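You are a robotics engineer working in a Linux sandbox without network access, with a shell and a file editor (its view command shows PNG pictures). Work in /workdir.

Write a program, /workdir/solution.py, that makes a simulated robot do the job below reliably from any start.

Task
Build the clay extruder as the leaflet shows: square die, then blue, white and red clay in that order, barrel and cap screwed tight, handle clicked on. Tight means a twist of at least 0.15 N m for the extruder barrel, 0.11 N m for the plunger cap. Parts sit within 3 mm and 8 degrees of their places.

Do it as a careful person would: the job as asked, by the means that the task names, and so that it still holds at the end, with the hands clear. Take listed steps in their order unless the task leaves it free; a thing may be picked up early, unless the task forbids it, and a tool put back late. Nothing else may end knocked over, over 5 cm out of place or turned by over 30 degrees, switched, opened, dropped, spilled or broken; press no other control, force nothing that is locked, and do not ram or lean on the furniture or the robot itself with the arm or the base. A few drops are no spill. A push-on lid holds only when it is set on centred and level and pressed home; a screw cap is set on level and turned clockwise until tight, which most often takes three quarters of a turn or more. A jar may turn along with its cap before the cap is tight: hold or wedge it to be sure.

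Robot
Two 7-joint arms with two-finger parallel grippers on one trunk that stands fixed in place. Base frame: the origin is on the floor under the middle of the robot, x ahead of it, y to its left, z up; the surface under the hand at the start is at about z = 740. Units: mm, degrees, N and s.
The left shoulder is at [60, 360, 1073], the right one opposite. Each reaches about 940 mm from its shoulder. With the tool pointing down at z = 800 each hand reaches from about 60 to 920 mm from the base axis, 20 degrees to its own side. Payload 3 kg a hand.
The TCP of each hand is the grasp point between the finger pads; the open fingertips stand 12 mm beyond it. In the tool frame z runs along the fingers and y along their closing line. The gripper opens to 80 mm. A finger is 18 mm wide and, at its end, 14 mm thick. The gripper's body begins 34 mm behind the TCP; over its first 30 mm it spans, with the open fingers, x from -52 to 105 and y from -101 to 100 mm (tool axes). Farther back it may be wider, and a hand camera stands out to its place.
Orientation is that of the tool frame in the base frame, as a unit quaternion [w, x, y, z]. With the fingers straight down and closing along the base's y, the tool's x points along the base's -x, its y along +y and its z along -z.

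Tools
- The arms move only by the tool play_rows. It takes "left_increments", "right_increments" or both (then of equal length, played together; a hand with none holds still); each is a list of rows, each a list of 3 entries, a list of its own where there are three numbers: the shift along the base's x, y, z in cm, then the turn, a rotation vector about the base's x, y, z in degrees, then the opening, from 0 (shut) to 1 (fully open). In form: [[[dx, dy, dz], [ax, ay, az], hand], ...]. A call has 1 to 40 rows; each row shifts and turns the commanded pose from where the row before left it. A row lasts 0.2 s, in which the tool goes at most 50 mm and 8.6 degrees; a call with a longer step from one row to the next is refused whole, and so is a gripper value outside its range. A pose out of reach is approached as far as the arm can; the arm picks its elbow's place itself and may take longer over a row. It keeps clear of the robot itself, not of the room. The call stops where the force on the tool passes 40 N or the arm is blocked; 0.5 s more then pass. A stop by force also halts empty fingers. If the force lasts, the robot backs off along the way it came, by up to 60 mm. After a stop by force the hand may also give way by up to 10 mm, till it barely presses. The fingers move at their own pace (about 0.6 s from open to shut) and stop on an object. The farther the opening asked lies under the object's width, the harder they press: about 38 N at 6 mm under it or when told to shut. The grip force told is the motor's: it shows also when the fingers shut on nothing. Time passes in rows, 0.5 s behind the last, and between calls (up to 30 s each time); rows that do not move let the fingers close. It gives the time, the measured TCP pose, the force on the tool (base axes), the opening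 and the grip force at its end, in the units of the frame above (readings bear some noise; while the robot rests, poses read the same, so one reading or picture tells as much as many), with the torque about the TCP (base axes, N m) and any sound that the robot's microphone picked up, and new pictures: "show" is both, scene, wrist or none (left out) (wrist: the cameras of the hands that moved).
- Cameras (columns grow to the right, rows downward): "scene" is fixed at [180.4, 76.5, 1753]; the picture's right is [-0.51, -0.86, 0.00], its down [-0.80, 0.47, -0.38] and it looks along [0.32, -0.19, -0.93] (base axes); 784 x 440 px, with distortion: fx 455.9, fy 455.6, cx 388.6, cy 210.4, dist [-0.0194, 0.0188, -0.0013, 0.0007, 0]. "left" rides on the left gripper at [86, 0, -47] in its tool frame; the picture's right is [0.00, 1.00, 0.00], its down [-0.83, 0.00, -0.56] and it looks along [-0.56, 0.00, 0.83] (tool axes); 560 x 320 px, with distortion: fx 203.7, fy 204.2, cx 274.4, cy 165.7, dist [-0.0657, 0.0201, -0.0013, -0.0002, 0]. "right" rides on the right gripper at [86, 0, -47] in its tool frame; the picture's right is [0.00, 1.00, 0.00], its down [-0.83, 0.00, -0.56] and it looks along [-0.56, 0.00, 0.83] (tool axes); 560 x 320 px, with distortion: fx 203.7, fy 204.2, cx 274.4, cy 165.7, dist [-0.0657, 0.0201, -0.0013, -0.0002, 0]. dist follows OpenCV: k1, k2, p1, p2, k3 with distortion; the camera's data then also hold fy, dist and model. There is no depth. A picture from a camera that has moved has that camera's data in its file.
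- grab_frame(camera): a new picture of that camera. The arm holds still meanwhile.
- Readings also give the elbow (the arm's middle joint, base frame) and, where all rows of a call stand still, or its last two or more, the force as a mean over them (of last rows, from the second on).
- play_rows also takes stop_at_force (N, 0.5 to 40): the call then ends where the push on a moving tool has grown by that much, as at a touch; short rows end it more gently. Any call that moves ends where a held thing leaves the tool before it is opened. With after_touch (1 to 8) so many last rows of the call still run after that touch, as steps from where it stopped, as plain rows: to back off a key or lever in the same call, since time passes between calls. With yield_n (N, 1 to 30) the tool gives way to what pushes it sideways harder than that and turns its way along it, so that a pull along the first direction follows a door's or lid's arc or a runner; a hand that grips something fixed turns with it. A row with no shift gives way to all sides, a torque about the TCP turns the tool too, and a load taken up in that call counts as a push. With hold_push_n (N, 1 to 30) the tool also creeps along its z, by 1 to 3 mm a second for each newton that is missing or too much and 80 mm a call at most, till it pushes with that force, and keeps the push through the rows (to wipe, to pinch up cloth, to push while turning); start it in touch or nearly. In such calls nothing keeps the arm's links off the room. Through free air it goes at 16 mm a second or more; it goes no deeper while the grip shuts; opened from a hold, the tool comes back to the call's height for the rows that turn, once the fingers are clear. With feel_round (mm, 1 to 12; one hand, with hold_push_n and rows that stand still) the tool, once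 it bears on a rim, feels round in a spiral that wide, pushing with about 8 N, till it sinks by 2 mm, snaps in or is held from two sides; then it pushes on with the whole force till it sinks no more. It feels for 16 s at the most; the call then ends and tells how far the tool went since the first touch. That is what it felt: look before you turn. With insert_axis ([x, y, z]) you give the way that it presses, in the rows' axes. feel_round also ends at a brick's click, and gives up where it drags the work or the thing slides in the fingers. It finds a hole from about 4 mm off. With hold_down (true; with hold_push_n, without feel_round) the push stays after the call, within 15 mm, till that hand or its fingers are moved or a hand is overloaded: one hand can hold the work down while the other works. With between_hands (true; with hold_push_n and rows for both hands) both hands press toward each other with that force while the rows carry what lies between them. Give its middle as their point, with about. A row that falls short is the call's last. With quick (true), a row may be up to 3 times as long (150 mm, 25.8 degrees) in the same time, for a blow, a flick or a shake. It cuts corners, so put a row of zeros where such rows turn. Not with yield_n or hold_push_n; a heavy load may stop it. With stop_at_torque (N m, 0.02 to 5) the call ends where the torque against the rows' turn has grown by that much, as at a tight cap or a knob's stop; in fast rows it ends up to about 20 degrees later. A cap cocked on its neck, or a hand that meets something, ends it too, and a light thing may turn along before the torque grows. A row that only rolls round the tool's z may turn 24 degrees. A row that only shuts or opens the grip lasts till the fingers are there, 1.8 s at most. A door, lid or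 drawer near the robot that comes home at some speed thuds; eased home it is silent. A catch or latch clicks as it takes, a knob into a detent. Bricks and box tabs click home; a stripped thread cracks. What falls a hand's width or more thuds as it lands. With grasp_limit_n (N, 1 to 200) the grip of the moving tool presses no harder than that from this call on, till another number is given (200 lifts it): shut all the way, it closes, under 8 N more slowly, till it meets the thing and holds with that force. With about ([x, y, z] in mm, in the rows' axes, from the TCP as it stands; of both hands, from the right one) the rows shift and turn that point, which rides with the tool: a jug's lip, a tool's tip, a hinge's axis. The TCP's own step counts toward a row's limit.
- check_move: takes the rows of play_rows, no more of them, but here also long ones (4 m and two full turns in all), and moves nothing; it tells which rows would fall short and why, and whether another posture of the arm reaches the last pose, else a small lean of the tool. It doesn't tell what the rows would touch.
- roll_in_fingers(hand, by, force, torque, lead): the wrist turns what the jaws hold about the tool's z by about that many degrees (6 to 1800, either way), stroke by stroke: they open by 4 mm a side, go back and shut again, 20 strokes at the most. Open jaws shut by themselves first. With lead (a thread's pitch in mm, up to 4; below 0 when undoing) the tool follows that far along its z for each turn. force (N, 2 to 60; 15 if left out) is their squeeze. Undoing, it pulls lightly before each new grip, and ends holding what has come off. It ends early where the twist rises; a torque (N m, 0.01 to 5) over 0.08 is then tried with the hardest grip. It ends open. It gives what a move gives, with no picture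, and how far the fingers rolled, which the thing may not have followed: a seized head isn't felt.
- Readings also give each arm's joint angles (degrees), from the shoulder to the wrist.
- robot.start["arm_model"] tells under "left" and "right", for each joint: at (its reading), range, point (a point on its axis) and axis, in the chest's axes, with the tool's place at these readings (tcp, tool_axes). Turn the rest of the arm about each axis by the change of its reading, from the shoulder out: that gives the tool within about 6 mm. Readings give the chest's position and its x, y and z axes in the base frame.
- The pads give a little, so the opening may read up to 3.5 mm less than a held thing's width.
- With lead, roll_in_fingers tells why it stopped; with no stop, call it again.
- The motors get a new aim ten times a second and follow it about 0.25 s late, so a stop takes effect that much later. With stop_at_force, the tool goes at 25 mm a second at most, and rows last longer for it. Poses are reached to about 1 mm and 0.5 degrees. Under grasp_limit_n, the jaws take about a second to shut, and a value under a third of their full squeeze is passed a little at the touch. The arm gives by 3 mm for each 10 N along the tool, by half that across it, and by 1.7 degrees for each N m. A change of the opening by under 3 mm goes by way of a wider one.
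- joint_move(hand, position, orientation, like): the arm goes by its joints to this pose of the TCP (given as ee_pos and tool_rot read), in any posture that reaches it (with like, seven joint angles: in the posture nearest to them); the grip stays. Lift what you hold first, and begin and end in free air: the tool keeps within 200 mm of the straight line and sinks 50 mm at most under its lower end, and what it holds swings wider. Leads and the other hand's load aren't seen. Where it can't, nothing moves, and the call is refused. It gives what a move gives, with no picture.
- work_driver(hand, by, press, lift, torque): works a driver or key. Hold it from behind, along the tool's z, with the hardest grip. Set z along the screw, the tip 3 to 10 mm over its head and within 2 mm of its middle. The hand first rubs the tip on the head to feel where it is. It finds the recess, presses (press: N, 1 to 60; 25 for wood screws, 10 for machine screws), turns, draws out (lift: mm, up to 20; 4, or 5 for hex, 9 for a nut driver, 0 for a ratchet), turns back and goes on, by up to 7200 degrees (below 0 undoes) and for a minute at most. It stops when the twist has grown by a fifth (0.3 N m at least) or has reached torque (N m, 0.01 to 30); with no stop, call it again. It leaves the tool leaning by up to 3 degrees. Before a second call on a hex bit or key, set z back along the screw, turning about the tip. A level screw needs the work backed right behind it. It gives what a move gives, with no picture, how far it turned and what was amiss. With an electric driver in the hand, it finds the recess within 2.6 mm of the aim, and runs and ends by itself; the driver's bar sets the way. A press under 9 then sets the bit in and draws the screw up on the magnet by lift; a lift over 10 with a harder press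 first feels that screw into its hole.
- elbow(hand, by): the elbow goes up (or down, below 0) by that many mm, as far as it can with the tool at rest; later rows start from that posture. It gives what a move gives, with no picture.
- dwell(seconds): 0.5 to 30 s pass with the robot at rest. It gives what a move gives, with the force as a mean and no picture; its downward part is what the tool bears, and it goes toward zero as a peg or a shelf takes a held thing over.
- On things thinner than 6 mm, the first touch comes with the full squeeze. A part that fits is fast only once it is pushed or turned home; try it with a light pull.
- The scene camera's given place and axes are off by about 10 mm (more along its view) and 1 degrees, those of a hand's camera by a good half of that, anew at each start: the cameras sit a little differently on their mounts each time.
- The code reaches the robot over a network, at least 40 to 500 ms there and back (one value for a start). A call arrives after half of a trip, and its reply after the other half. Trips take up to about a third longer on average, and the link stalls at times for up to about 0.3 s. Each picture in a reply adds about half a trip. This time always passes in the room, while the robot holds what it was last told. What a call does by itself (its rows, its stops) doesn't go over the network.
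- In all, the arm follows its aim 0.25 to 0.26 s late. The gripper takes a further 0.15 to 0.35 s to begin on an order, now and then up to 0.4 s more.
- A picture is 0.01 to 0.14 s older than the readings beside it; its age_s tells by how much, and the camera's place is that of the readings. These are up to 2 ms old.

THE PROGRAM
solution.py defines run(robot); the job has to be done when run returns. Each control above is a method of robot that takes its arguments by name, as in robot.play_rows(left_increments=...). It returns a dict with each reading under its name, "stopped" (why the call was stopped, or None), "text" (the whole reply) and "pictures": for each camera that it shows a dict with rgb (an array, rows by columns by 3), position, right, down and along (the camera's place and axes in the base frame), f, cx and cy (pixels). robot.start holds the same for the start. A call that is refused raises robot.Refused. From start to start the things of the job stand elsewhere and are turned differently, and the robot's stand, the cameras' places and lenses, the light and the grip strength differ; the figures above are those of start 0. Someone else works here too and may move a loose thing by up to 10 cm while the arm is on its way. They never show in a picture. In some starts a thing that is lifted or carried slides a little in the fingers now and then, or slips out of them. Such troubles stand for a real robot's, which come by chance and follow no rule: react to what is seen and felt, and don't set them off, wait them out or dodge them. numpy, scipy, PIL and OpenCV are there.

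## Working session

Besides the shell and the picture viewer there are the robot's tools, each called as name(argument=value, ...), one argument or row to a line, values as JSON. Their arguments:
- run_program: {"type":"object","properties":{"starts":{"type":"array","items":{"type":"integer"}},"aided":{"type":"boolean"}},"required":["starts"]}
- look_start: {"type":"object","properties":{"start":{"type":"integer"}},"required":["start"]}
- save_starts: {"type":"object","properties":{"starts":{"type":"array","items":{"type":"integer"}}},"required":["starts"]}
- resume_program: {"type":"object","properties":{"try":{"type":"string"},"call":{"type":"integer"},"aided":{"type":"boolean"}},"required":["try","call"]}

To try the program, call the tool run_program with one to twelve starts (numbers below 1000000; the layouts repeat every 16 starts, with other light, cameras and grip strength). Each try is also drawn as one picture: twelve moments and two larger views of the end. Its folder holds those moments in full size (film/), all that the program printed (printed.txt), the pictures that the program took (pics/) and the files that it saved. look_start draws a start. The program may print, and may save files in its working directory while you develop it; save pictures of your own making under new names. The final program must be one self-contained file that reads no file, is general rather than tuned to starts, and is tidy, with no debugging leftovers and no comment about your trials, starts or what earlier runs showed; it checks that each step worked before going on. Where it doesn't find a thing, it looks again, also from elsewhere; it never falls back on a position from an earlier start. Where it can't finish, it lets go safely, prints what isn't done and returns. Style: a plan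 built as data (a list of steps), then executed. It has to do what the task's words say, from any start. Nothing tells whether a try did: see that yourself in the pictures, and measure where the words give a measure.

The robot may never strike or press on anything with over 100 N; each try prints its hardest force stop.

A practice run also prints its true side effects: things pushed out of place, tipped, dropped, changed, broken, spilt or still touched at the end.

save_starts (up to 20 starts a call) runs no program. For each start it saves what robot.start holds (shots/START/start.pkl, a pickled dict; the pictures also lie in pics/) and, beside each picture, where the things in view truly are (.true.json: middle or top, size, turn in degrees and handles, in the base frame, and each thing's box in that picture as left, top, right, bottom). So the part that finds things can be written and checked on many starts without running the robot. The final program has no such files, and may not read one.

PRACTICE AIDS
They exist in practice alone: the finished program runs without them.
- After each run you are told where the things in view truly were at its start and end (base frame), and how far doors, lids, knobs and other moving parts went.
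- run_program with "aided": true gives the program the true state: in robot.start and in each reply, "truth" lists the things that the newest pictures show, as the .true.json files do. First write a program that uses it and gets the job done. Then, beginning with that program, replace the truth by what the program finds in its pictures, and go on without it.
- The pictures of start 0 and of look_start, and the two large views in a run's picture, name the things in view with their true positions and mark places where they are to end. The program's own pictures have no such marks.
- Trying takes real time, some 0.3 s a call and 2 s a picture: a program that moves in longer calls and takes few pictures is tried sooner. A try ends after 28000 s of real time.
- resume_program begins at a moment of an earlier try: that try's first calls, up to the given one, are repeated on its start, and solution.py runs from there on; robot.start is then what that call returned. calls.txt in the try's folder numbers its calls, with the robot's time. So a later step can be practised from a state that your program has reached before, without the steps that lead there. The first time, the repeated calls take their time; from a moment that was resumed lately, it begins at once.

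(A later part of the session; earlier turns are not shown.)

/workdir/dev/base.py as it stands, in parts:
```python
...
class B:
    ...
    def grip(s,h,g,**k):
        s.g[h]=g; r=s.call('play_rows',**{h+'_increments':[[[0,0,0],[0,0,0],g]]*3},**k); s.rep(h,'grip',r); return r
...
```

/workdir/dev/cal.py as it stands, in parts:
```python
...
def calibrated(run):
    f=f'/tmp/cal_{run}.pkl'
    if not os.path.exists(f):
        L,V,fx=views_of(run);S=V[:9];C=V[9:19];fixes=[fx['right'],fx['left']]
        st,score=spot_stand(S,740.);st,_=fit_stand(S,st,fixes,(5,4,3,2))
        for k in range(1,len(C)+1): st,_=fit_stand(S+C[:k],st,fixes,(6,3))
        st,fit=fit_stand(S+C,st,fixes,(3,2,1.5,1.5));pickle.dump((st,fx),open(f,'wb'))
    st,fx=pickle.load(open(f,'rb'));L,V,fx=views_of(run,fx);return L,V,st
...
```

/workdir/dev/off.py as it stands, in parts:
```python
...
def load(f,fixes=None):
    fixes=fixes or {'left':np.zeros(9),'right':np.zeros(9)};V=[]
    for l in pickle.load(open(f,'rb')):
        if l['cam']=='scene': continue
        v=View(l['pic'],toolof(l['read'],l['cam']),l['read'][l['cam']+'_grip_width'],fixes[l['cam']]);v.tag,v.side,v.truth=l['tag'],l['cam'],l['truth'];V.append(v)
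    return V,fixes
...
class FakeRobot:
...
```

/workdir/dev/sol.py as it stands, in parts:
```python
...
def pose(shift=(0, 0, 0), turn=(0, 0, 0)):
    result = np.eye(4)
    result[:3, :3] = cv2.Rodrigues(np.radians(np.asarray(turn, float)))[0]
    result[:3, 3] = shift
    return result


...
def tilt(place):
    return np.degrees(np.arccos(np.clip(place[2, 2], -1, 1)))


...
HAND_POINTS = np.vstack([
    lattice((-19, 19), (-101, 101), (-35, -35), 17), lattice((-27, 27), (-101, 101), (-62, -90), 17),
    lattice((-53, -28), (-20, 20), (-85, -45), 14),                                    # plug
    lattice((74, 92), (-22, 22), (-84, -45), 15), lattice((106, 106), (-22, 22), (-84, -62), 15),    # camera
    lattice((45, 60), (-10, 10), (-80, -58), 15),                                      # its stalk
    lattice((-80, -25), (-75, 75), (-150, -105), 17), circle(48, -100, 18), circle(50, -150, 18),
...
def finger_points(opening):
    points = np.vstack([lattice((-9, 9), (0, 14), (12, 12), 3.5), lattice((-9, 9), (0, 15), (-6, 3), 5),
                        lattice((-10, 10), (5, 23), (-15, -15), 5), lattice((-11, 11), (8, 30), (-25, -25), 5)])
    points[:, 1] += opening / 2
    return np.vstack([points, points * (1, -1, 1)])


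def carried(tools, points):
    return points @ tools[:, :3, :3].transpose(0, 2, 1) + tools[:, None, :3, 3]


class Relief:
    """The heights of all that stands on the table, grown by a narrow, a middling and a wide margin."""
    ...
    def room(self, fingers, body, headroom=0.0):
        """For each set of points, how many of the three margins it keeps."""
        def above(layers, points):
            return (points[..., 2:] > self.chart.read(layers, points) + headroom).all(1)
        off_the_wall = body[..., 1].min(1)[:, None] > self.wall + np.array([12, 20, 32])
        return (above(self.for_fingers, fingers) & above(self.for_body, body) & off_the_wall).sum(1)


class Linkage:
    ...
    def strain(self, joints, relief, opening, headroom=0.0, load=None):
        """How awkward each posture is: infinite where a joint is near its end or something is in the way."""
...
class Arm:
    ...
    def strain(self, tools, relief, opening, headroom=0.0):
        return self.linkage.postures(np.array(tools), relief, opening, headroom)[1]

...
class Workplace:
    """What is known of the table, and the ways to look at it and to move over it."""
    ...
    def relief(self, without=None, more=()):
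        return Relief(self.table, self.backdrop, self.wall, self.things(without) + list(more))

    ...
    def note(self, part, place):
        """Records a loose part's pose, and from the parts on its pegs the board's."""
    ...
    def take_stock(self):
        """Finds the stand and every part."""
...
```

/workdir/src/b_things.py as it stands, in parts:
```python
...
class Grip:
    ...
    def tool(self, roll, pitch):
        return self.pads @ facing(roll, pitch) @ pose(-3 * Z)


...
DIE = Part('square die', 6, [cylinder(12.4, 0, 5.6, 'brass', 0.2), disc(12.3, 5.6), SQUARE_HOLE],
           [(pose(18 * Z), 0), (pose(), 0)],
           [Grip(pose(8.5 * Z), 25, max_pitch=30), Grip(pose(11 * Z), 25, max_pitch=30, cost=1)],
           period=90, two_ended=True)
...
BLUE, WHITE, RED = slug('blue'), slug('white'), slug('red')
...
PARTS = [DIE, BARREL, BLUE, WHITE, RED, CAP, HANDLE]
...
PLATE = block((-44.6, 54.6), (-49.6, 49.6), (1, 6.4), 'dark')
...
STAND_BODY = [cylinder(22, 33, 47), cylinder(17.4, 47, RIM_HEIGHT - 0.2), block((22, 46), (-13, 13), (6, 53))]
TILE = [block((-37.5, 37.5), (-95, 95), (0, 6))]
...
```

```bash
cd /workdir && cat dev/cal.py dev/off.py dev/t11.py dev/res.py dev/wrap.py dev/build.sh dev/lg.sh; dev/lg.sh 021_start46 | head -60; ls runs/021_start46
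```

```text
from off import *
import os
def calibrated(run):
    f=f'/tmp/cal_{run}.pkl'
    if not os.path.exists(f):
        L,V,fx=views_of(run);S=V[:9];C=V[9:19];fixes=[fx['right'],fx['left']]
        st,score=spot_stand(S,740.);st,_=fit_stand(S,st,fixes,(5,4,3,2))
        for k in range(1,len(C)+1): st,_=fit_stand(S+C[:k],st,fixes,(6,3))
        st,fit=fit_stand(S+C,st,fixes,(3,2,1.5,1.5));pickle.dump((st,fx),open(f,'wb'))
    st,fx=pickle.load(open(f,'rb'));L,V,fx=views_of(run,fx);return L,V,st
NAMES={'square die':DIE,'extruder barrel':BARREL,'plunger cap':CAP,'tee handle':HANDLE,'clay slug':WHITE}
def in_hand(run):
    L,V,st=calibrated(run);out=[]
    for v in V:
        if v.width<30 or 66<v.width<72:
            t=[t for t in v.truth if t['name'] in NAMES and norm(np.array(t['centre'])[:2]-v.tool[:2,3])<45 and abs(t['centre'][2]-v.tool[2,3])<50]
            if t:
                t=min(t,key=lambda t:norm(t['centre']-v.tool[:3,3]));p=NAMES[t['name']]
                if t['tilt'] in(0,1,179,180): out.append((v,p,pose(t['centre'],t['yaw']*Z)@pose(-p.middle)))
    return out
import sys,pickle,time
sys.path[:0]=['/workdir','/workdir/dev']
from sol import *
from mont import mont
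def toolof(r,s):
    T=np.eye(4);q=r[s+'_tool_rot'];T[:3,:3]=Rotation.from_quat([*q[1:],q[0]]).as_matrix();T[:3,3]=r[s+'_ee_pos'];return T
def load(f,fixes=None):
    fixes=fixes or {'left':np.zeros(9),'right':np.zeros(9)};V=[]
    for l in pickle.load(open(f,'rb')):
        if l['cam']=='scene': continue
        v=View(l['pic'],toolof(l['read'],l['cam']),l['read'][l['cam']+'_grip_width'],fixes[l['cam']]);v.tag,v.side,v.truth=l['tag'],l['cam'],l['truth'];V.append(v)
    return V,fixes
def draw(v,items,scale=1,crop=None):
    im=cv2.resize(v.rgb[...,::-1].astype('u1'),None,fx=scale,fy=scale,interpolation=cv2.INTER_CUBIC);c=None
    for pieces,place in items:
        P=outline(pieces,place,v)[0]
        px=(v.project(apply(place,P))+.5)*scale-.5
        if c is None: c=(v.project(apply(place,np.vstack([p.corners for p in pieces]).mean(0)))+.5)*scale
        for x,y in px.round().astype(int): im[y,x]=(255,0,255)
    if crop: im=cv2.getRectSubPix(im,(crop,crop),tuple(np.round(c)+.5))
    return im
class FakeRobot:
    class Refused(Exception): pass
    def __init__(s,L): s.L=L; s.start=L[0][2]; s.i=0
    def __getattr__(s,name):
        def f(**k):
            s.i+=1; n,kk,r,t=s.L[s.i]
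            assert n==name,(s.i,n,name)
            if isinstance(r,tuple): raise s.Refused(r[1])
            return r
        return f
def calls(run):
    return pickle.load(open(f'/workdir/runs/{run}/calls.pkl','rb'))
def views_of(run,fixes=None):
    L=calls(run);fixes=fixes or {'left':np.zeros(9),'right':np.zeros(9)};V=[];last=dict(L[0][2])
    for i,(n,k,r,t) in enumerate(L):
        if isinstance(r,tuple): continue
        if n=='grab_frame':
            c=k['camera'];v=View(r['pictures'][c],toolof(last,c),last[c+'_grip_width'],fixes[c]);v.tag,v.side,v.truth,v.n,v.width=t,c,r.get('truth') or [],i,last[c+'_grip_width'];V.append(v)
        elif n!='check_move': last.update(r)
    return L,V,fixes
from t6 import *
import os
SE={DIE:56,BARREL:56,BLUE:153,WHITE:153,RED:153,CAP:153,HANDLE:226.5}
def world(r):
    L,V,st=data(r);W=[v for v in V if not v.tag.startswith('part')]
    w=Workplace(FakeRobot(L));w.stand=st;f='/tmp/w_%s.pkl'%r
    w.fixtures['stand']=[PLATE]+STAND_BODY,st
    if not os.path.exists(f):
        w.survey=lambda:W;w.measure_stand=lambda v:[];w.take_stock()
        pickle.dump((w.bare,w.wall,w.backdrop,w.fixtures['tile'][1],[w.places[p] for p in PARTS]),open(f,'wb'))
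    w.bare,w.wall,w.backdrop,tile,pl=pickle.load(open(f,'rb'));w.fixtures['tile']=TILE,tile
    for p,q in zip(PARTS,pl): w.note(p,q)
    return w
if __name__=='__main__':
  for r in RUNS[int(sys.argv[1]):int(sys.argv[2])]:
    w=world(r);st=w.stand;w0=world(r);del w0.places[DIE];o=[]
    def d(ws): return '%s c%.1f p%.0f w%d'%(ws[0].arm.side[0],ws[0].cost,180-tilt(ws[0].held),ws[0].grip.width) if ws else 'NONE'
    for part in PARTS:
        g=raised(st,SE[part])@spin(90);R=w.relief(part);t0=time.time()
        if 60<tilt(w.places[part])<85:
            p=w.places[part];m=apply(p,part.middle);w.places[part]=w0.places[part]=pose((*m[:2],749.5),bearing(p[:,2])*Z)@LYING@pose(-part.middle)
        ws=transfers(w.arms,part,w.places[part],g,R,R);o.append(d(ws));t1=time.time()
        if not ws or ws[0].cost>7:
            print(r,part.name,(w.places[part]-st)[:3,3].round(),round(bearing(w.places[part][:,0])),round(tilt(w.places[part])),'direct',d(ws),'| aside now',d(ways_aside(w,part,g,R)),'| early',d(ways_aside(w0,part,g,R)) if part is not DIE else '',round(t1-t0,1),round(time.time()-t1))
        del w.places[part]
        if part is BARREL: w.fixtures[part]=part.pieces,raised(st,48)
        if part is CAP: w.fixtures[part]=part.pieces,raised(st,143.5)
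    print(r,' | '.join(o))
# res.py run...: short verdict from the last truth seen is not available unaided; prints troubles and key numbers
import sys,re
for r in sys.argv[1:]:
    t=open(f'/workdir/runs/{r}/out.txt').read().split('\n');o=[]
    for l in t:
        if l.startswith('## '):
            w=l[3:].split()
            if w[0]=='TROUBLE': o.append('\n  !'+l[11:110]+'\n  ')
            elif w[0]=='way': o.append(f'{w[1]}:{re.search(r"(right|left) ([0-9.]+) pitch ([0-9]+)",l).expand(r"\1 c\2 p\3").replace("right","R").replace("left","L")}')
            elif w[0]=='felt': o.append('felt')
            elif w[0]=='STUCK': o.append('STUCK')
            elif w[0]=='bore': o.append(l[8:].replace('  ',' '))
            elif w[0]=='hole': o.append('hole'+w[1])
            elif w[0]=='on': o.append('z'+l.split(']')[0].split()[-1]+'/'+w[-1])
            elif w[0]=='roll': o.append('r'+w[-2])
            elif w[0]=='tighten': o.append('T'+(re.search(r'row (\d+)',l) or [0,'-'])[1])
            elif w[0]=='pull': o.append('pull'+w[1])
            elif w[0]=='in':
                n=[float(x) for x in l.split('[')[1].split(']')[0].split()]
                if n[0]>3 or abs(n[1])>3 or float(w[-2])<.55: o.append(f'(slid {n[0]} {n[1]} {w[-2]})')
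        elif 'Traceback' in l: o.append('CRASH')
    print(r,'refused',sum('REFUSED' in l for l in t),'\n  ',' '.join(o))

# ---- dev wrapper
import pickle as _pk, traceback as _tb, time as _time
_LOG=[]; _OUT=open('out.txt','w')
def note(*a):
    print(*a,file=_OUT); _OUT.flush()
def debug(*a):
    note('##',*a)
    if a[0]=='STEP': _P.tag=a[1]
class _Proxy:
    def __init__(s,r): s._r=r; s.start=r.start; s.Refused=r.Refused; s.n=0; s.last=dict(r.start); s.truth={}; s.tag=''; _LOG.append(('start',{},r.start,''))
    def __getattr__(s,name):
        def f(**k):
            s.n+=1
            try: rep=getattr(s._r,name)(**k)
            except s._r.Refused as e:
                _LOG.append((name,k,('refused',str(e)),s.tag)); note(f'[{s.n}]',name,'REFUSED',e); raise
            _LOG.append((name,k,rep,s.tag))
            o={a:b for a,b in k.items() if 'increm' not in a and a not in('hand','position','orientation','like')}
            side=k.get('hand') or k.get('camera') or ('left' if 'left_increments' in k else 'right')
            if name=='grab_frame':
                note(f'[{s.n}] PIC',side,[(t['name'][:8],t['centre'],t['yaw'],t['tilt']) for t in rep.get('truth') or [] if any(w in t['name'] for w in('square','slug','barrel','cap','handle')) and s.truth.get(t['name']+str(t['centre']))!=(t['yaw'],t['tilt'])])
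                for t in rep.get('truth') or []: s.truth[t['name']+str(t['centre'])]=(t['yaw'],t['tilt'])
            elif name=='check_move':
                if any('fall' in a for a in rep): note(f'[{s.n}] check',rep['text'][:260].replace('\n',' '))
            else:
                ex={a:b for a,b in rep.items() if not a.startswith(('left','right','chest','text','truth','pictures','stops so far')) and a!='t' and b is not None}
                note(f'[{s.n}] {rep["t"]:.0f}s',name[:4],side[0],len(k.get(side+'_increments',[])),o or '',rep[side+'_ee_pos'],'F',rep[side+'_force'],'Tz',rep[side+'_ft_torque'][2],'w',rep[side+'_grip_width'],'E',int(rep[side+'_elbow'][1]),ex or '')
            return rep
        return f
_run=run
def run(robot):
    global _P
    _P=_Proxy(robot); t=_time.time(); c=_time.process_time()
    try: globals().get('experiment',_run)(_P)
    except BaseException:
        note(_tb.format_exc()); print(_tb.format_exc()[-600:])
    finally:
        _pk.dump(_LOG,open('calls.pkl','wb')); print('calls',_P.n,'real',round(_time.time()-t),'cpu',round(_time.process_time()-c))
#!/bin/sh
cd /workdir; cat src/[a-z]_*.py > /tmp/all.py
(cat /tmp/all.py; echo; echo 'def debug(*a): print("##",*a)') > dev/sol.py
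if [ "$1" = final ]; then grep -v '^ *debug(' /tmp/all.py > solution.py; elif [ -n "$1" ]; then cat /tmp/all.py dev/wrap.py $2 $3 > solution.py; fi
#!/bin/sh
# lg.sh run [pattern]: debug lines, with truth of the picture before 'in hand' lines
awk '/PIC/{p=$0} /^## (in hand|on stand)/{if(p~/\(/)print "   " substr(p,1,150); p=""} /^## /{print NR": "substr($0,4,170)} /REFUSED|Traceback/{print}' /workdir/runs/$1/out.txt | grep -E "${2:-.}"
1: STEP find the stand and the parts
44: STEP lay the square die in the cup
52: examine square die [560.  221.2 761. ] 0 84 0.89
53: neighbour barrel 1 0.95
[52] joint_move REFUSED it found no way there; nothing moved
59: way square die right 2.0 pitch 7 open 49.0 to [711. -29. 796.]
61: hover square die [-0.1 -0.6 -0. ] 0.84
   [64] PIC right [('square d', [711.0, -32.0, 825.0], -88.0, 0)]
71: in hand square die [0.1 0.3 4.4] 0.92 1
72: held square die [710.7 -32.  825.5] 95
78: feed square die False -3.8 of -3.4 [ 0.2 -0.4]
86: hole 0.97 [array([-0.8,  0.1, -1.7]), array([-0.8,  0.1, -1.8]), array([-0.8,  0.1, 87.5])]
87: STEP clear the way
92: examine blue clay [813.3 -39.1 750.1] 0 15 0.97
93: neighbour cap 2 0.89
94: STEP screw the barrel in tight
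100: examine barrel [632.5 128.3 802.5] 0 -4 0.85
104: way barrel right 0.0 pitch 0 open 50.0 to [711. -29. 796.]
106: hover barrel [ 0.5 -0.8 -0. ] 0.87
   [97] PIC right [('extruder', [710.0, -30.0, 874.0], -93.0, 0)]
115: in hand barrel [-0.   0.2  1.1] 0.8 1
116: held barrel [710.1 -29.7 873.5] 106
123: feed barrel True 4.0 of 8.0 [0.  0.3]
130: on stand barrel [ 0.  -0.1  3.8] tilt 0.1 yaw -3.7 0.93
144: roll None 940.0 876.5
146: roll the twist at the wrist rose to the torque asked for 233.0 876.9
154: on stand barrel [ 0.4  0.4 -0.7] tilt 0.3 yaw 3.9 0.94
155: STEP drop in the blue clay
162: examine blue clay [813.4 -39.2 750.1] 0 22 0.99
163: neighbour cap 1 0.92
164: TROUBLE the blue clay lies where it cannot be gripped
165: STEP drop in the blue clay
174: examine blue clay [813.4 -39.1 750. ] 0 26 0.99
175: neighbour cap 1 0.91
176: TROUBLE the blue clay lies where it cannot be gripped
177: STEP drop in the blue clay
186: examine blue clay [813.4 -39.4 750. ] 0 30 0.99
187: neighbour cap 1 0.91
188: TROUBLE the blue clay lies where it cannot be gripped
189: STEP drop in the blue clay
198: examine blue clay [813.1 -39.3 750. ] 0 27 0.98
199: neighbour cap 1 0.93
200: TROUBLE the blue clay lies where it cannot be gripped
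201: STEP drop in the blue clay
210: examine blue clay [813.2 -39.3 750. ] 0 20 0.97
211: neighbour cap 1 0.9
212: TROUBLE the blue clay lies where it cannot be gripped
213: STEP drop in the blue clay
222: examine blue clay [813.2 -39.3 750.1] 0 27 0.95
223: neighbour cap 1 0.89
224: TROUBLE the blue clay lies where it cannot be gripped
calls.pkl
calls.txt
film
film.png
out.txt
pics
printed.txt
solution.py
```

View /workdir/runs/021_start46/film.png

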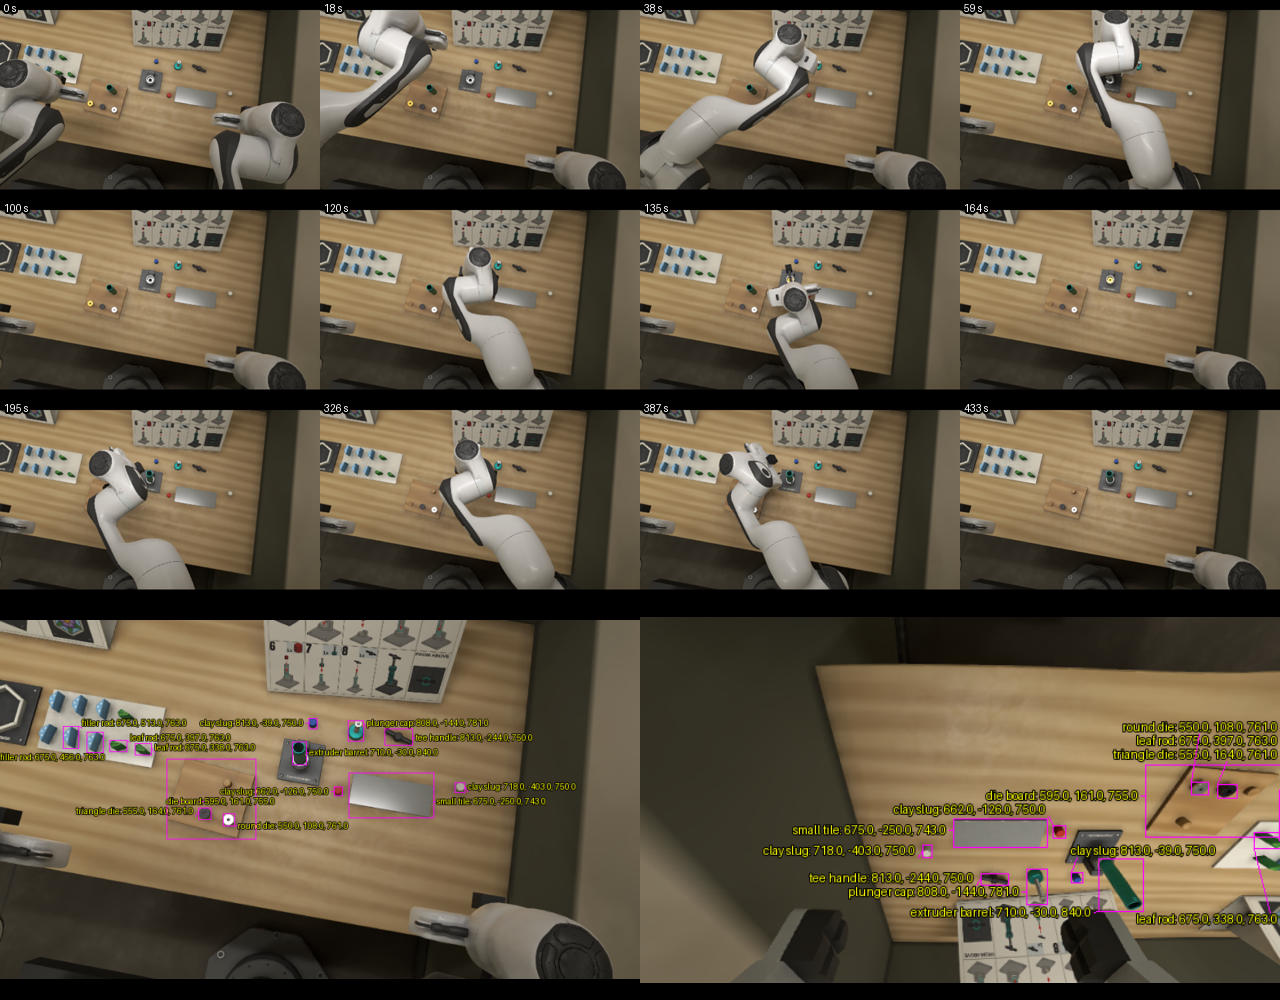

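run_program(
  starts=[36,37,38,42],
  aided=true,
)

```text
start 36: the program ran to its end; ended at 727 s after 335 calls; force stops 0; side effects: none; picture: runs/022_start36/film.png
truly, at the start (base frame, mm): square die middle [642.0, 211.0, 761.0], turned -91.0 degrees; clay slug middle [503.0, -187.0, 750.0], turned -69.0 degrees; clay slug middle [446.0, -328.0, 750.0], turned -7.0 degrees; clay slug middle [594.0, -10.0, 750.0], turned -11.0 degrees; extruder barrel middle [720.0, 123.0, 802.0], turned -91.0 degrees; plunger cap middle [562.0, -62.0, 781.0], turned 54.0 degrees; tee handle middle [708.0, -456.0, 750.0], turned 111.0 degrees; round die middle [640.0, 97.0, 761.0], turned -91.0 degrees; triangle die middle [641.0, 154.0, 761.0], turned -91.0 degrees; die board middle [681.0, 153.0, 755.0], turned -91.0 degrees; leaf rod middle [625.0, 288.0, 763.0], turned -103.0 degrees; leaf rod middle [700.0, 347.0, 763.0], turned -91.0 degrees; leaf rod middle [625.0, 347.0, 763.0], turned -80.0 degrees; small tile middle [625.0, -300.0, 743.0], turned -90.0 degrees; filler rod middle [625.0, 406.0, 763.0], turned -97.0 degrees; filler rod middle [705.0, 406.0, 763.0], turned -90.0 degrees
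truly, at the end (base frame, mm): square die middle [660.0, -80.0, 785.0], turned -91.0 degrees; clay slug middle [660.0, -79.0, 798.0], turned -66.0 degrees; clay slug middle [660.0, -80.0, 818.0], turned -8.0 degrees; clay slug middle [661.0, -80.0, 838.0], turned -16.0 degrees; extruder barrel middle [660.0, -80.0, 840.0], turned -110.0 degrees; plunger cap middle [660.0, -80.0, 925.0], turned 60.0 degrees; tee handle middle [660.0, -80.0, 967.0], turned -90.0 degrees; leaf rod middle [625.0, 347.0, 763.0], turned -80.0 degrees; filler rod middle [625.0, 406.0, 763.0], turned -97.0 degrees; leaf rod middle [625.0, 288.0, 763.0], turned -103.0 degrees; filler rod middle [625.0, 463.0, 763.0], turned -85.0 degrees; small tile middle [625.0, -300.0, 743.0], turned -90.0 degrees; filler rod middle [625.0, 520.0, 763.0], turned -102.0 degrees; clay work tile middle [665.0, 405.0, 743.0], turned -90.0 degrees; leaf rod middle [700.0, 347.0, 763.0], turned -91.0 degrees; filler rod middle [705.0, 406.0, 763.0], turned -90.0 degrees
drop in the red clay: the red clay is no longer where it was
calls 335 real 496 cpu 52

start 37: the program ran to its end; ended at 770 s after 347 calls; force stops 0; side effects: none; picture: runs/022_start37/film.png
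truly, at the start (base frame, mm): square die middle [574.0, 220.0, 761.0], turned -96.0 degrees; clay slug middle [754.0, -46.0, 750.0], turned -73.0 degrees; clay slug middle [728.0, -156.0, 750.0], turned -28.0 degrees; clay slug middle [488.0, -331.0, 750.0], turned -32.0 degrees; extruder barrel middle [644.0, 124.0, 802.0], turned -96.0 degrees; plunger cap middle [481.0, -55.0, 781.0], turned 35.0 degrees; tee handle middle [457.0, -263.0, 750.0], turned 137.0 degrees; leaf rod middle [575.0, 338.0, 763.0], turned -103.0 degrees; triangle die middle [568.0, 163.0, 761.0], turned -96.0 degrees; small tile middle [575.0, -250.0, 743.0], turned -90.0 degrees; die board middle [608.0, 159.0, 755.0], turned -96.0 degrees; leaf rod middle [650.0, 397.0, 763.0], turned -91.0 degrees; leaf rod middle [575.0, 397.0, 763.0], turned -80.0 degrees; round die middle [562.0, 106.0, 761.0], turned -96.0 degrees; filler rod middle [655.0, 456.0, 763.0], turned -90.0 degrees; filler rod middle [575.0, 456.0, 763.0], turned -97.0 degrees
truly, at the end (base frame, mm): square die middle [610.0, -29.0, 785.0], turned -97.0 degrees; clay slug middle [611.0, -29.0, 798.0], turned -65.0 degrees; clay slug middle [610.0, -30.0, 818.0], turned -26.0 degrees; clay slug middle [610.0, -31.0, 838.0], turned -39.0 degrees; extruder barrel middle [610.0, -30.0, 840.0], turned -113.0 degrees; plunger cap middle [610.0, -30.0, 925.0], turned 28.0 degrees; tee handle middle [610.0, -30.0, 967.0], turned 90.0 degrees; leaf rod middle [575.0, 338.0, 763.0], turned -103.0 degrees; leaf rod middle [575.0, 397.0, 763.0], turned -80.0 degrees; small tile middle [575.0, -250.0, 743.0], turned -90.0 degrees; leaf rod middle [650.0, 397.0, 763.0], turned -91.0 degrees; triangle die middle [568.0,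 163.0, 761.0], turned -96.0 degrees; clay work tile middle [615.0, 455.0, 743.0], turned -90.0 degrees; filler rod middle [655.0, 456.0, 763.0], turned -90.0 degrees; filler rod middle [655.0, 513.0, 763.0], turned -91.0 degrees; round die middle [561.0, 106.0, 761.0], turned -96.0 degrees
calls 347 real 519 cpu 50

start 38: the program ran to its end; ended at 809 s after 378 calls; force stops 0; side effects: none; picture: runs/022_start38/film.png
truly, at the start (base frame, mm): square die middle [643.0, 189.0, 761.0], turned -79.0 degrees; clay slug middle [479.0, -43.0, 750.0], turned 1.0 degrees; clay slug middle [614.0, -120.0, 756.0], turned 98.0 degrees; clay slug middle [486.0, -376.0, 750.0], turned 150.0 degrees; extruder barrel middle [738.0, 118.0, 802.0], turned -79.0 degrees; plunger cap middle [581.0, -15.0, 781.0], turned -91.0 degrees; tee handle middle [767.0, -172.0, 750.0], turned 103.0 degrees; leaf rod middle [625.0, 338.0, 763.0], turned -103.0 degrees; triangle die middle [654.0, 133.0, 761.0], turned -79.0 degrees; leaf rod middle [625.0, 397.0, 763.0], turned -80.0 degrees; die board middle [693.0, 140.0, 755.0], turned -79.0 degrees; small tile middle [622.0, -212.0, 743.0], turned -96.0 degrees; round die middle [665.0, 77.0, 761.0], turned -79.0 degrees; leaf rod middle [700.0, 397.0, 763.0], turned -91.0 degrees; filler rod middle [625.0, 456.0, 763.0], turned -97.0 degrees; filler rod middle [705.0, 456.0, 763.0], turned -90.0 degrees
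truly, at the end (base frame, mm): square die middle [660.0, -30.0, 785.0], turned -87.0 degrees; extruder barrel middle [660.0, -30.0, 840.0], turned -107.0 degrees; plunger cap middle [660.0, -30.0, 925.0], turned -97.0 degrees; tee handle middle [660.0, -30.0, 968.0], turned 91.0 degrees; leaf rod middle [625.0, 338.0, 763.0], turned -103.0 degrees; leaf rod middle [625.0, 397.0, 763.0], turned -80.0 degrees; filler rod middle [625.0, 456.0, 763.0], turned -97.0 degrees; filler rod middle [625.0, 513.0, 763.0], turned -85.0 degrees; small tile middle [622.0, -212.0, 743.0], turned -96.0 degrees; leaf rod middle [700.0, 397.0, 763.0], turned -91.0 degrees; clay work tile middle [665.0, 455.0, 743.0], turned -90.0 degrees; filler rod middle [625.0, 570.0, 763.0], turned -102.0 degrees; filler rod middle [705.0, 456.0, 763.0], turned -90.0 degrees; triangle die middle [654.0, 133.0, 761.0], turned -79.0 degrees
screw the barrel in tight: the barrel slipped out of the fingers
drop in the blue clay: the blue clay is no longer where it was
calls 378 real 540 cpu 56

start 42: the program ran to its end; ended at 736 s after 342 calls; force stops 1, the hardest at 40 N; side effects: none; picture: runs/022_start42/film.png
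truly, at the start (base frame, mm): square die middle [571.0, 201.0, 761.0], turned -112.0 degrees; clay slug middle [661.0, -418.0, 750.0], turned 132.0 degrees; clay slug middle [627.0, -277.0, 750.0], turned 73.0 degrees; clay slug middle [547.0, -203.0, 756.0], turned -53.0 degrees; extruder barrel middle [612.0, 90.0, 802.0], turned -112.0 degrees; plunger cap middle [657.0, -170.0, 781.0], turned 146.0 degrees; tee handle middle [679.0, -294.0, 750.0], turned 75.0 degrees; die board middle [586.0, 133.0, 755.0], turned -112.0 degrees; triangle die middle [549.0, 148.0, 761.0], turned -112.0 degrees; round die middle [527.0, 95.0, 761.0], turned -112.0 degrees; small tile middle [520.0, -243.0, 743.0], turned -87.0 degrees; leaf rod middle [525.0, 288.0, 763.0], turned -103.0 degrees; leaf rod middle [600.0, 347.0, 763.0], turned -91.0 degrees; filler rod middle [605.0, 406.0, 763.0], turned -90.0 degrees; leaflet middle [864.0, -132.0, 873.0], turned -93.0 degrees; clay work tile middle [565.0, 405.0, 743.0], turned -90.0 degrees
truly, at the end (base frame, mm): square die middle [561.0, -80.0, 785.0], turned -91.0 degrees; clay slug middle [560.0, -80.0, 798.0], turned 130.0 degrees; clay slug middle [560.0, -79.0, 838.0], turned -48.0 degrees; extruder barrel middle [560.0, -80.0, 840.0], turned -137.0 degrees; plunger cap middle [560.0, -80.0, 925.0], turned 144.0 degrees; tee handle middle [560.0, -80.0, 967.0], turned 90.0 degrees; leaf rod middle [525.0, 288.0, 763.0], turned -103.0 degrees; leaf rod middle [600.0, 347.0, 763.0], turned -91.0 degrees; small tile middle [520.0, -243.0, 743.0], turned -87.0 degrees; clay work tile middle [565.0, 405.0, 743.0], turned -90.0 degrees; triangle die middle [549.0, 148.0, 761.0], turned -112.0 degrees; round die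 middle [527.0, 95.0, 761.0], turned -112.0 degrees; die board middle [586.0, 133.0, 755.0], turned -112.0 degrees
lay the square die in the cup: the square die slipped out of the fingers
calls 342 real 507 cpu 53
```

```bash
cd /workdir
python dev/res.py 022_start36 022_start37 022_start38 022_start42 021_start40 021_start45 021_start33; grep -n -i -B3 -A6 "force on the tool\|passed\|40 N" runs/022_start42/out.txt | cut -c1-260 | head -60
```

```text
022_start36 refused 0 
   square:R c3.5 p8 hole0.96 barrel:L c0.5 p8 z3.5/0.94 r950.0 r134.0 z-1.2/0.94 blue:R c0.0 p0 [-1.41 -0.33 0.75] white:R c0.9 p0 (slid 0.8 7.5 0.76) [-0.55 -0.16 0.3 ] red:R c3.7 p30 
  !the red clay is no longer where it was
   red:R c0.0 p0 [-0.87 0.41 0.34] cap:R c0.0 p0 z3.4/0.89 r930.0 r246.0 z-0.9/0.86 T12 handle:R c0.4 p0 (slid 3.8 0.5 0.9) pull-0.1 z-1.6/0.98
022_start37 refused 0 
   square:R c1.5 p0 hole0.97 barrel:R c0.0 p0 z3./0.92 r940.0 r17.0 z-1.1/0.94 blue:R c0.0 p0 [-1.32 -0.34 0.72] white:R c0.0 p0 [-0.5 -0.15 0.29] red:R c0.1 p0 [-0.82 0.42 0.32] cap:R c0.0 p0 z3.2/0.86 r920.0 r2.0 z-1.1/0.84 T12 handle:R c0.6 p0 pull3.1 pull0.0 z-2.2/0.93
022_start38 refused 0 
   square:R c1.8 p7 hole0.97 barrel:L c0.5 p8 
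  !the barrel slipped out of the fingers
   z7.2/0.1 barrel:L c0.5 p7 z1.9/0.9 r940.0 r196.0 z-1.6/0.9 blue:R c0.0 p0 
  !the blue clay is no longer where it was
   blue:R c5.1 p22 [-1.25 -0.34 0.75] white:R c1.3 p15 (slid -0.0 7.2 0.74) [-0.45 -0.15 0.3 ] red:R c0.2 p0 [-0.74 0.41 0.34] cap:R c2.0 p7 z3.3/0.87 r940.0 r38.0 z-1.1/0.84 T13 handle:R c3.0 p7 pull0.1 z-0.6/0.96
022_start42 refused 0 
   square:R c1.4 p0 
  !the square die slipped out of the fingers
   hole0.13 square:R c1.4 p0 hole0.96 barrel:R c0.0 p0 z3.8/0.88 r950.0 r210.0 z-0.6/0.91 blue:R c0.0 p0 (slid 1.5 3.8 0.62) [-1.32 -0.37 0.78] white:R c0.0 p0 felt [-0.53 -0.16 0.3 ] red:R c1.5 p0 [-0.83 0.42 0.34] cap:R c0.0 p0 (slid 8.6 -0.1 0.72) z3.4/0.9 r920.0 r200.0 z-1.5/0.89 T11 handle:R c2.5 p0 felt pull0.0 z-1.9/0.98
021_start40 refused 0 
   square:R c1.8 p0 hole0.97 barrel:L c0.1 p0 z4.1/0.95 r957.0 z-0./0.9 blue:R c1.5 p0 felt [-1.32 -0.33 0.75] white:R c2.6 p7 [-0.51 -0.16 0.29] red:R c2.4 p22 (slid 15.1 -22.3 0.62) [-0.81 0.41 0.33] cap:R c1.5 p0 z3.4/0.86 r920.0 r2.0 z-0.6/0.85 T13 handle:R c8.3 p15 (slid -0.0 -0.3 0.43) pull3.1 pull0.0 z-1.8/0.8
021_start45 refused 0 
   square:R c1.3 p0 hole0.97 barrel:L c0.0 p0 z2.8/0.9 r940.0 r427.0 z-1.8/0.89 blue:R c1.2 p0 [-1.28 -0.33 0.74] white:R c0.0 p0 [-0.42 -0.15 0.29] red:R c2.0 p7 [-0.74 0.42 0.32] cap:R c0.0 p0 z3./0.87 r940.0 r602.0 z-1.2/0.86 T21 handle:R c0.2 p0 (slid 2.0 -3.4 0.48) pull0.0 z-2.5/0.99
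021_start33 refused 5 
   square:R c4.6 p15 hole0.97 barrel:L c0.0 p0 z3.9/0.92 r940.0 r2.0 z-0.8/0.95 blue:R c6.4 p8 [-1.19 -0.34 0.72] white:R c1.5 p0 [-0.42 -0.15 0.29] red:L c0.6 p7 [-0.7  0.41 0.32] cap:R c0.0 p0 z3./0.88 r920.0 r2.0 z-1.1/0.83 T13 handle:R c0.2 p0 pull-0.1 z-2./0.96
153-[129] 220s play r 1  [560.1, -79.7, 896.8] F [0.2, -0.7, -0.1] Tz -0.02 w 25.3 E -272 
154-[130] 221s play r 1 {'stop_at_force': 4} [560.2, -79.6, 894.5] F [-0.7, -0.1, -0.2] Tz 0.02 w 25.3 E -272 
155-[131] 222s play r 1 {'stop_at_force': 4} [559.4, -80.2, 892.0] F [-0.2, 0.6, -0.6] Tz -0.02 w 25.3 E -274 
156:[132] 223s play r 1 {'stop_at_force': 4} [560.1, -79.6, 888.9] F [-1.1, 0.1, 0.3] Tz -0.04 w 25.3 E -271 {'stopped': "stopped in row 1 (right hand): the force on the tool changed by as much as was asked; the commanded pose now lies on the row's line, as fa
157-## feed barrel True 3.7 of 8.0 [-0.1  0.2]
158-[133] 225s play r 3 {'grasp_limit_n': 200} [560.9, -79.0, 888.9] F [0.0, 1.0, -0.3] Tz -0.01 w 42.3 E -270 
159-[134] 227s play r 3 {'grasp_limit_n': 200} [560.9, -79.0, 888.9] F [0.8, 1.2, -1.5] Tz 0.02 w 79.7 E -270 
160-[135] 228s join r 0  [539.2, -125.5, 938.3] F [0.0, 0.1, 0.0] Tz -0.03 w 79.7 E -313 
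161-[136] PIC right [('extruder', [560.0, -80.0, 845.0], -120.0, 0)]
162-[137] 233s join r 0  [497.9, -39.0, 922.1] F [0.0, 0.1, -0.6] Tz -0.01 w 79.7 E -266 
--
248-[204] 440s play r 1  [560.7, -79.3, 918.0] F [-0.3, -0.4, 0.3] Tz 0.0 w 18.0 E -279 
249-[205] 440s play r 1 {'stop_at_force': 4} [560.6, -79.4, 915.9] F [0.4, 0.1, -0.6] Tz -0.05 w 18.0 E -277 
250-[206] 441s play r 1 {'stop_at_force': 4} [559.9, -80.1, 913.4] F [-0.8, -0.6, -0.1] Tz 0.01 w 18.0 E -277 
251:[207] 442s play r 1 {'stop_at_force': 4} [560.7, -79.0, 911.7] F [-0.4, -0.3, 0.6] Tz 0.01 w 18.0 E -279 {'stopped': "stopped in row 1 (right hand): the force on the tool changed by as much as was asked; the commanded pose now lies on the row's line, as fa
252-## feed white clay True 2.3 of 7.6 [0.4 0.6]
253-[208] 445s play r 3 {'hold_push_n': 6, 'feel_round': 4, 'insert_axis': [0, 0, -1]} [560.3, -79.4, 905.4] F [0.3, 0.3, 0.8] Tz -0.03 w 18.0 E -279 {'stopped': 'stopped in row 3 (right hand): it sank and bears again, or is held from two sides; the commanded 
254-## felt 8.6 [0.  0.2]
255-[209] 447s play r 3 {'grasp_limit_n': 200} [560.3, -79.4, 905.3] F [-0.7, 0.0, 0.2] Tz 0.02 w 35.3 E -279 
256-[210] 447s play r 1  [560.3, -79.4, 907.3] F [-1.6, 0.0, 0.1] Tz -0.02 w 35.3 E -277 
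257-[211] 450s play r 3 {'grasp_limit_n': 25} [560.3, -79.4, 907.2] F [0.4, 0.0, -1.0] Tz 0.01 w 0.0 E -277 
--
332-[270] 529s play r 1 {'stop_at_force': 4} [560.1, -79.5, 957.8] F [-0.1, -0.2, -0.1] Tz 0.02 w 9.8 E -288 
333-[271] 530s play r 1 {'stop_at_force': 4} [561.1, -79.7, 955.8] F [-0.4, -0.6, -0.1] Tz 0.0 w 9.8 E -290 
334-[272] 530s play r 1 {'stop_at_force': 4} [561.7, -79.0, 953.1] F [-1.4, 1.1, -0.1] Tz 0.03 w 9.8 E -285 
335:[273] 532s play r 1 {'stop_at_force': 4} [560.6, -79.7, 952.1] F [-4.4, -2.6, 0.2] Tz -0.03 w 9.9 E -289 {'stopped': "stopped in row 1 (right hand): the force on the tool changed by as much as was asked; the commanded pose now lies on the row's line, as fa
336-## feed cap True 6.5 of 9.5 [-0.4 -0.2]
337:[274] 533s play r 3 {'grasp_limit_n': 200} [560.5, -80.0, 951.3] F [0.2, 0.0, -0.4] Tz -0.01 w 27.0 E -289 {'stopped': 'stopped in row 1 (right hand): the force on the tool passed its limit at 40 N (the readings are from after the stop); the commanded pose
338-[275] 534s play r 1  [559.9, -80.2, 967.9] F [-0.2, 0.6, 1.4] Tz -0.02 w 27.0 E -291 
339-[276] 537s play r 3 {'grasp_limit_n': 200} [559.9, -80.2, 967.8] F [-0.8, 0.1, 0.2] Tz 0.0 w 79.9 E -291 
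340-[277] 539s join r 0  [546.4, -89.3, 1024.2] F [0.8, 0.2, 0.0] Tz 0.0 w 79.9 E -309 
341-[278] PIC right [('plunger ', [560.0, -80.0, 929.0], 145.0, 0)]
342-[279] 542s join r 0  [552.0, -63.8, 1024.1] F [0.1, -0.4, -0.4] Tz 0.0 w 79.9 E -299 
343-[280] PIC right []
--
401-[326] 712s play r 1  [560.1, -79.1, 990.8] F [-0.2, -0.3, -0.5] Tz 0.03 w 68.9 E -295 
402-[327] 713s play r 1 {'stop_at_force': 4} [559.8, -79.3, 988.5] F [0.2, -0.2, -0.2] Tz 0.0 w 68.9 E -294 
403-[328] 714s play r 1 {'stop_at_force': 4} [559.2, -79.6, 986.4] F [-0.1, 0.8, -1.0] Tz 0.01 w 68.9 E -293 
404:[329] 715s play r 1 {'stop_at_force': 4} [560.2, -79.2, 984.0] F [-0.4, 0.1, -0.4] Tz 0.0 w 68.9 E -292 {'stopped': "stopped in row 1 (right hand): the force on the tool changed by as much as was asked; the commanded pose now lies on the row's line, as far
405-## feed handle True 2.0 of 10.5 [0.5 0.1]
406-[330] 718s play r 3 {'hold_push_n': 6, 'feel_round': 4, 'insert_axis': [0, 0, -1]} [559.1, -79.8, 976.4] F [0.6, 0.2, 0.4] Tz 0.06 w 68.9 E -292 {'stopped': 'stopped in row 3 (right hand): it sank and bears again, or is held from two sides; the commanded p
407-## felt 9.6 [-0.6 -0.5]
408-[331] 719s play r 4 {'hold_push_n': 12, 'insert_axis': [0, 0, -1]} [559.2, -79.8, 976.4] F [-2.6, -2.2, 11.2] Tz 0.02 w 68.9 E -292 
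409-[332] 720s play r 3  [559.2, -79.8, 976.3] F [-2.6, -0.7, 8.4] Tz 0.09 w 68.9 E -292 
410-[333] 722s play r 3  [559.2, -79.8, 976.3] F [-1.6, -1.8, 7.1] Tz 0.02 w 68.9 E -292 
```

```bash
cd /workdir/dev && ./build.sh && cat > wd.py <<'E'
from cal import *
def world(r):
    L,V,st=calibrated(r);W=V[:19]
    w=Workplace(FakeRobot(L));w.stand=st;f='/tmp/w_%s.pkl'%r
    w.fixtures['stand']=[PLATE]+STAND_BODY,st
    if not os.path.exists(f):
        w.survey=lambda:list(W);w.measure_stand=lambda v:[];w.locate=lambda p:print('not found',p.name);w.take_stock()
        pickle.dump((w.bare,w.wall,w.backdrop,w.fixtures['tile'][1],[w.places.get(p) for p in PARTS]),open(f,'wb'))
    w.bare,w.wall,w.backdrop,tile,pl=pickle.load(open(f,'rb'));w.fixtures['tile']=TILE,tile
    for p,q in zip(PARTS,pl):
        if q is not None: w.note(p,q)
    return w
def d(ws): return '%s c%.1f p%.0f w%d n%d'%(ws[0].arm.side[0],ws[0].cost,180-tilt(ws[0].held),ws[0].grip.width,len(ws)) if ws else 'NONE'
def show(R,f='/tmp/m.png'):
    im=np.clip((np.maximum(R.heights,R.for_body[...,0]*0)-740)*1.5,0,255).astype('u1');b=np.clip((R.for_body[...,0]-740)*1.5,0,255).astype('u1')
    cv2.imwrite(f,np.hstack([im,b]))
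E
cat > t24.py <<'E'
from wd import *
w=world('021_start46');del w.places[DIE]
for p in w.places: print(p.name,w.places[p][:3,3].round())
R=w.relief(BLUE);show(R)
part=BLUE;place=w.places[part];g=part.grips[0]
opts=list(product(g.rolls,np.arange(-45,46,7.5)))
G=np.array([pose(place[:3,3])@g.tool(r,p) for r,p in opts])
E0=Relief(740.,np.full_like(w.backdrop,740),w.wall,[])
for arm in w.arms:
    free=arm.strain(G,E0,33);real=arm.strain(G,R,33)
    hands=R.room(carried(G,finger_points(33)),carried(G,HAND_POINTS))
    print(arm.side,'reach',np.isfinite(free).sum(),'hand free',(hands>0).sum(),'both',np.isfinite(real).sum())
    print([(o,round(f,1),h,round(r,1)) for o,f,h,r in zip(opts,free,hands,real) if np.isfinite(f)][:80])
E
python t24.py
```

```text
barrel [633. 127. 750.]
blue clay [812. -39. 740.]
white clay [ 720. -402.  740.]
red clay [ 663. -125.  740.]
cap [ 808. -143.  740.]
handle [ 814. -243.  740.]
right reach 78 hand free 6 both 1
[((np.int64(0), np.float64(7.5)), np.float64(2.7), np.int64(0), np.float64(inf)), ((np.int64(0), np.float64(15.0)), np.float64(0.8), np.int64(0), np.float64(inf)), ((np.int64(0), np.float64(22.5)), np.float64(1.5), np.int64(0), np.float64(inf)), ((np.int64(0), np.float64(30.0)), np.float64(3.0), np.int64(0), np.float64(inf)), ((np.int64(15), np.float64(7.5)), np.float64(2.3), np.int64(0), np.float64(inf)), ((np.int64(15), np.float64(15.0)), np.float64(0.6), np.int64(0), np.float64(inf)), ((np.int64(15), np.float64(22.5)), np.float64(2.0), np.int64(0), np.float64(inf)), ((np.int64(15), np.float64(30.0)), np.float64(3.5), np.int64(0), np.float64(inf)), ((np.int64(30), np.float64(7.5)), np.float64(2.3), np.int64(1), np.float64(7.3)), ((np.int64(30), np.float64(15.0)), np.float64(0.6), np.int64(0), np.float64(inf)), ((np.int64(30), np.float64(22.5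)), np.float64(1.8), np.int64(0), np.float64(inf)), ((np.int64(30), np.float64(30.0)), np.float64(3.3), np.int64(0), np.float64(inf)), ((np.int64(45), np.float64(7.5)), np.float64(2.6), np.int64(0), np.float64(inf)), ((np.int64(45), np.float64(15.0)), np.float64(0.8), np.int64(0), np.float64(inf)), ((np.int64(45), np.float64(22.5)), np.float64(1.6), np.int64(0), np.float64(inf)), ((np.int64(45), np.float64(30.0)), np.float64(3.1), np.int64(0), np.float64(inf)), ((np.int64(60), np.float64(15.0)), np.float64(1.2), np.int64(0), np.float64(inf)), ((np.int64(60), np.float64(22.5)), np.float64(1.2), np.int64(0), np.float64(inf)), ((np.int64(60), np.float64(30.0)), np.float64(2.1), np.int64(0), np.float64(inf)), ((np.int64(75), np.float64(15.0)), np.float64(2.2), np.int64(0), np.float64(inf)), ((np.int64(75), np.float64(22.5)), np.float64(1.6), np.int64(0), np.float64(inf)), ((np.int64(75), np.float64(30.0)), np.float64(1.9), np.int64(0), np.float64(inf)), ((np.int64(90), np.float64(22.5)), np.float64(3.7), np.int64(0), np.float64(inf)), ((np.int64(90), np.float64(30.0)), np.float64(3.7), np.int64(0), np.float64(inf)), ((np.int64(135), np.float64(-45.0)), np.float64(5.5), np.int64(0), np.float64(inf)), ((np.int64(135), np.float64(-37.5)), np.float64(4.6), np.int64(0), np.float64(inf)), ((np.int64(135), np.float64(-30.0)), np.float64(4.0), np.int64(0), np.float64(inf)), ((np.int64(135), np.float64(-22.5)), np.float64(5.9), np.int64(0), np.float64(inf)), ((np.int64(150), np.float64(-45.0)), np.float64(3.4), np.int64(0), np.float64(inf)), ((np.int64(150), np.float64(-37.5)), np.float64(2.6), np.int64(0), np.float64(inf)), ((np.int64(150), np.float64(-30.0)), np.float64(1.9), np.int64(0), np.float64(inf)), ((np.int64(150), np.float64(-22.5)), np.float64(1.7), np.int64(0), np.float64(inf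)), ((np.int64(150), np.float64(-15.0)), np.float64(2.3), np.int64(0), np.float64(inf)), ((np.int64(165), np.float64(-45.0)), np.float64(3.8), np.int64(0), np.float64(inf)), ((np.int64(165), np.float64(-37.5)), np.float64(3.0), np.int64(0), np.float64(inf)), ((np.int64(165), np.float64(-30.0)), np.float64(2.0), np.int64(0), np.float64(inf)), ((np.int64(165), np.float64(-22.5)), np.float64(1.2), np.int64(0), np.float64(inf)), ((np.int64(165), np.float64(-15.0)), np.float64(1.2), np.int64(0), np.float64(inf)), ((np.int64(180), np.float64(-45.0)), np.float64(5.1), np.int64(0), np.float64(inf)), ((np.int64(180), np.float64(-37.5)), np.float64(4.2), np.int64(0), np.float64(inf)), ((np.int64(180), np.float64(-30.0)), np.float64(3.0), np.int64(0), np.float64(inf)), ((np.int64(180), np.float64(-22.5)), np.float64(1.5), np.int64(0), np.float64(inf)), ((np.int64(180), np.float64(-15.0)), np.float64(0.8), np.int64(0), np.float64(inf)), ((np.int64(180), np.float64(-7.5)), np.float64(2.7), np.int64(0), np.float64(inf)), ((np.int64(195), np.float64(-37.5)), np.float64(6.1), np.int64(0), np.float64(inf)), ((np.int64(195), np.float64(-30.0)), np.float64(3.5), np.int64(0), np.float64(inf)), ((np.int64(195), np.float64(-22.5)), np.float64(2.0), np.int64(0), np.float64(inf)), ((np.int64(195), np.float64(-15.0)), np.float64(0.6), np.int64(0), np.float64(inf)), ((np.int64(195), np.float64(-7.5)), np.float64(2.3), np.int64(0), np.float64(inf)), ((np.int64(210), np.float64(-30.0)), np.float64(5.1), np.int64(0), np.float64(inf)), ((np.int64(210), np.float64(-22.5)), np.float64(2.9), np.int64(0), np.float64(inf)), ((np.int64(210), np.float64(-15.0)), np.float64(1.4), np.int64(0), np.float64(inf)), ((np.int64(210), np.float64(-7.5)), np.float64(2.9), np.int64(0), np.float64(inf)), ((np.int64(225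), np.float64(-45.0)), np.float64(5.2), np.int64(0), np.float64(inf)), ((np.int64(225), np.float64(-37.5)), np.float64(6.0), np.int64(0), np.float64(inf)), ((np.int64(225), np.float64(-22.5)), np.float64(5.1), np.int64(0), np.float64(inf)), ((np.int64(225), np.float64(-15.0)), np.float64(4.2), np.int64(0), np.float64(inf)), ((np.int64(225), np.float64(-7.5)), np.float64(6.3), np.int64(0), np.float64(inf)), ((np.int64(240), np.float64(-45.0)), np.float64(3.9), np.int64(0), np.float64(inf)), ((np.int64(240), np.float64(-37.5)), np.float64(3.4), np.int64(0), np.float64(inf)), ((np.int64(240), np.float64(-30.0)), np.float64(4.0), np.int64(0), np.float64(inf)), ((np.int64(255), np.float64(-45.0)), np.float64(3.4), np.int64(0), np.float64(inf)), ((np.int64(255), np.float64(-37.5)), np.float64(2.6), np.int64(0), np.float64(inf)), ((np.int64(255), np.float64(-30.0)), np.float64(2.4), np.int64(0), np.float64(inf)), ((np.int64(255), np.float64(-22.5)), np.float64(3.3), np.int64(0), np.float64(inf)), ((np.int64(255), np.float64(-15.0)), np.float64(6.3), np.int64(0), np.float64(inf)), ((np.int64(270), np.float64(-45.0)), np.float64(5.1), np.int64(0), np.float64(inf)), ((np.int64(270), np.float64(-37.5)), np.float64(4.3), np.int64(0), np.float64(inf)), ((np.int64(270), np.float64(-30.0)), np.float64(3.7), np.int64(0), np.float64(inf)), ((np.int64(270), np.float64(-22.5)), np.float64(4.1), np.int64(0), np.float64(inf)), ((np.int64(315), np.float64(22.5)), np.float64(5.9), np.int64(0), np.float64(inf)), ((np.int64(315), np.float64(30.0)), np.float64(4.0), np.int64(0), np.float64(inf)), ((np.int64(330), np.float64(15.0)), np.float64(2.3), np.int64(0), np.float64(inf)), ((np.int64(330), np.float64(22.5)), np.float64(1.7), np.int64(0), np.float64(inf)), ((np.int64(330), np.float64(30.0)),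 np.float64(1.9), np.int64(0), np.float64(inf)), ((np.int64(345), np.float64(15.0)), np.float64(1.2), np.int64(0), np.float64(inf)), ((np.int64(345), np.float64(22.5)), np.float64(1.2), np.int64(0), np.float64(inf)), ((np.int64(345), np.float64(30.0)), np.float64(2.0), np.int64(0), np.float64(inf))]
left reach 2 hand free 6 both 0
[((np.int64(0), np.float64(22.5)), np.float64(8.8), np.int64(0), np.float64(inf)), ((np.int64(180), np.float64(-22.5)), np.float64(8.8), np.int64(0), np.float64(inf))]
```

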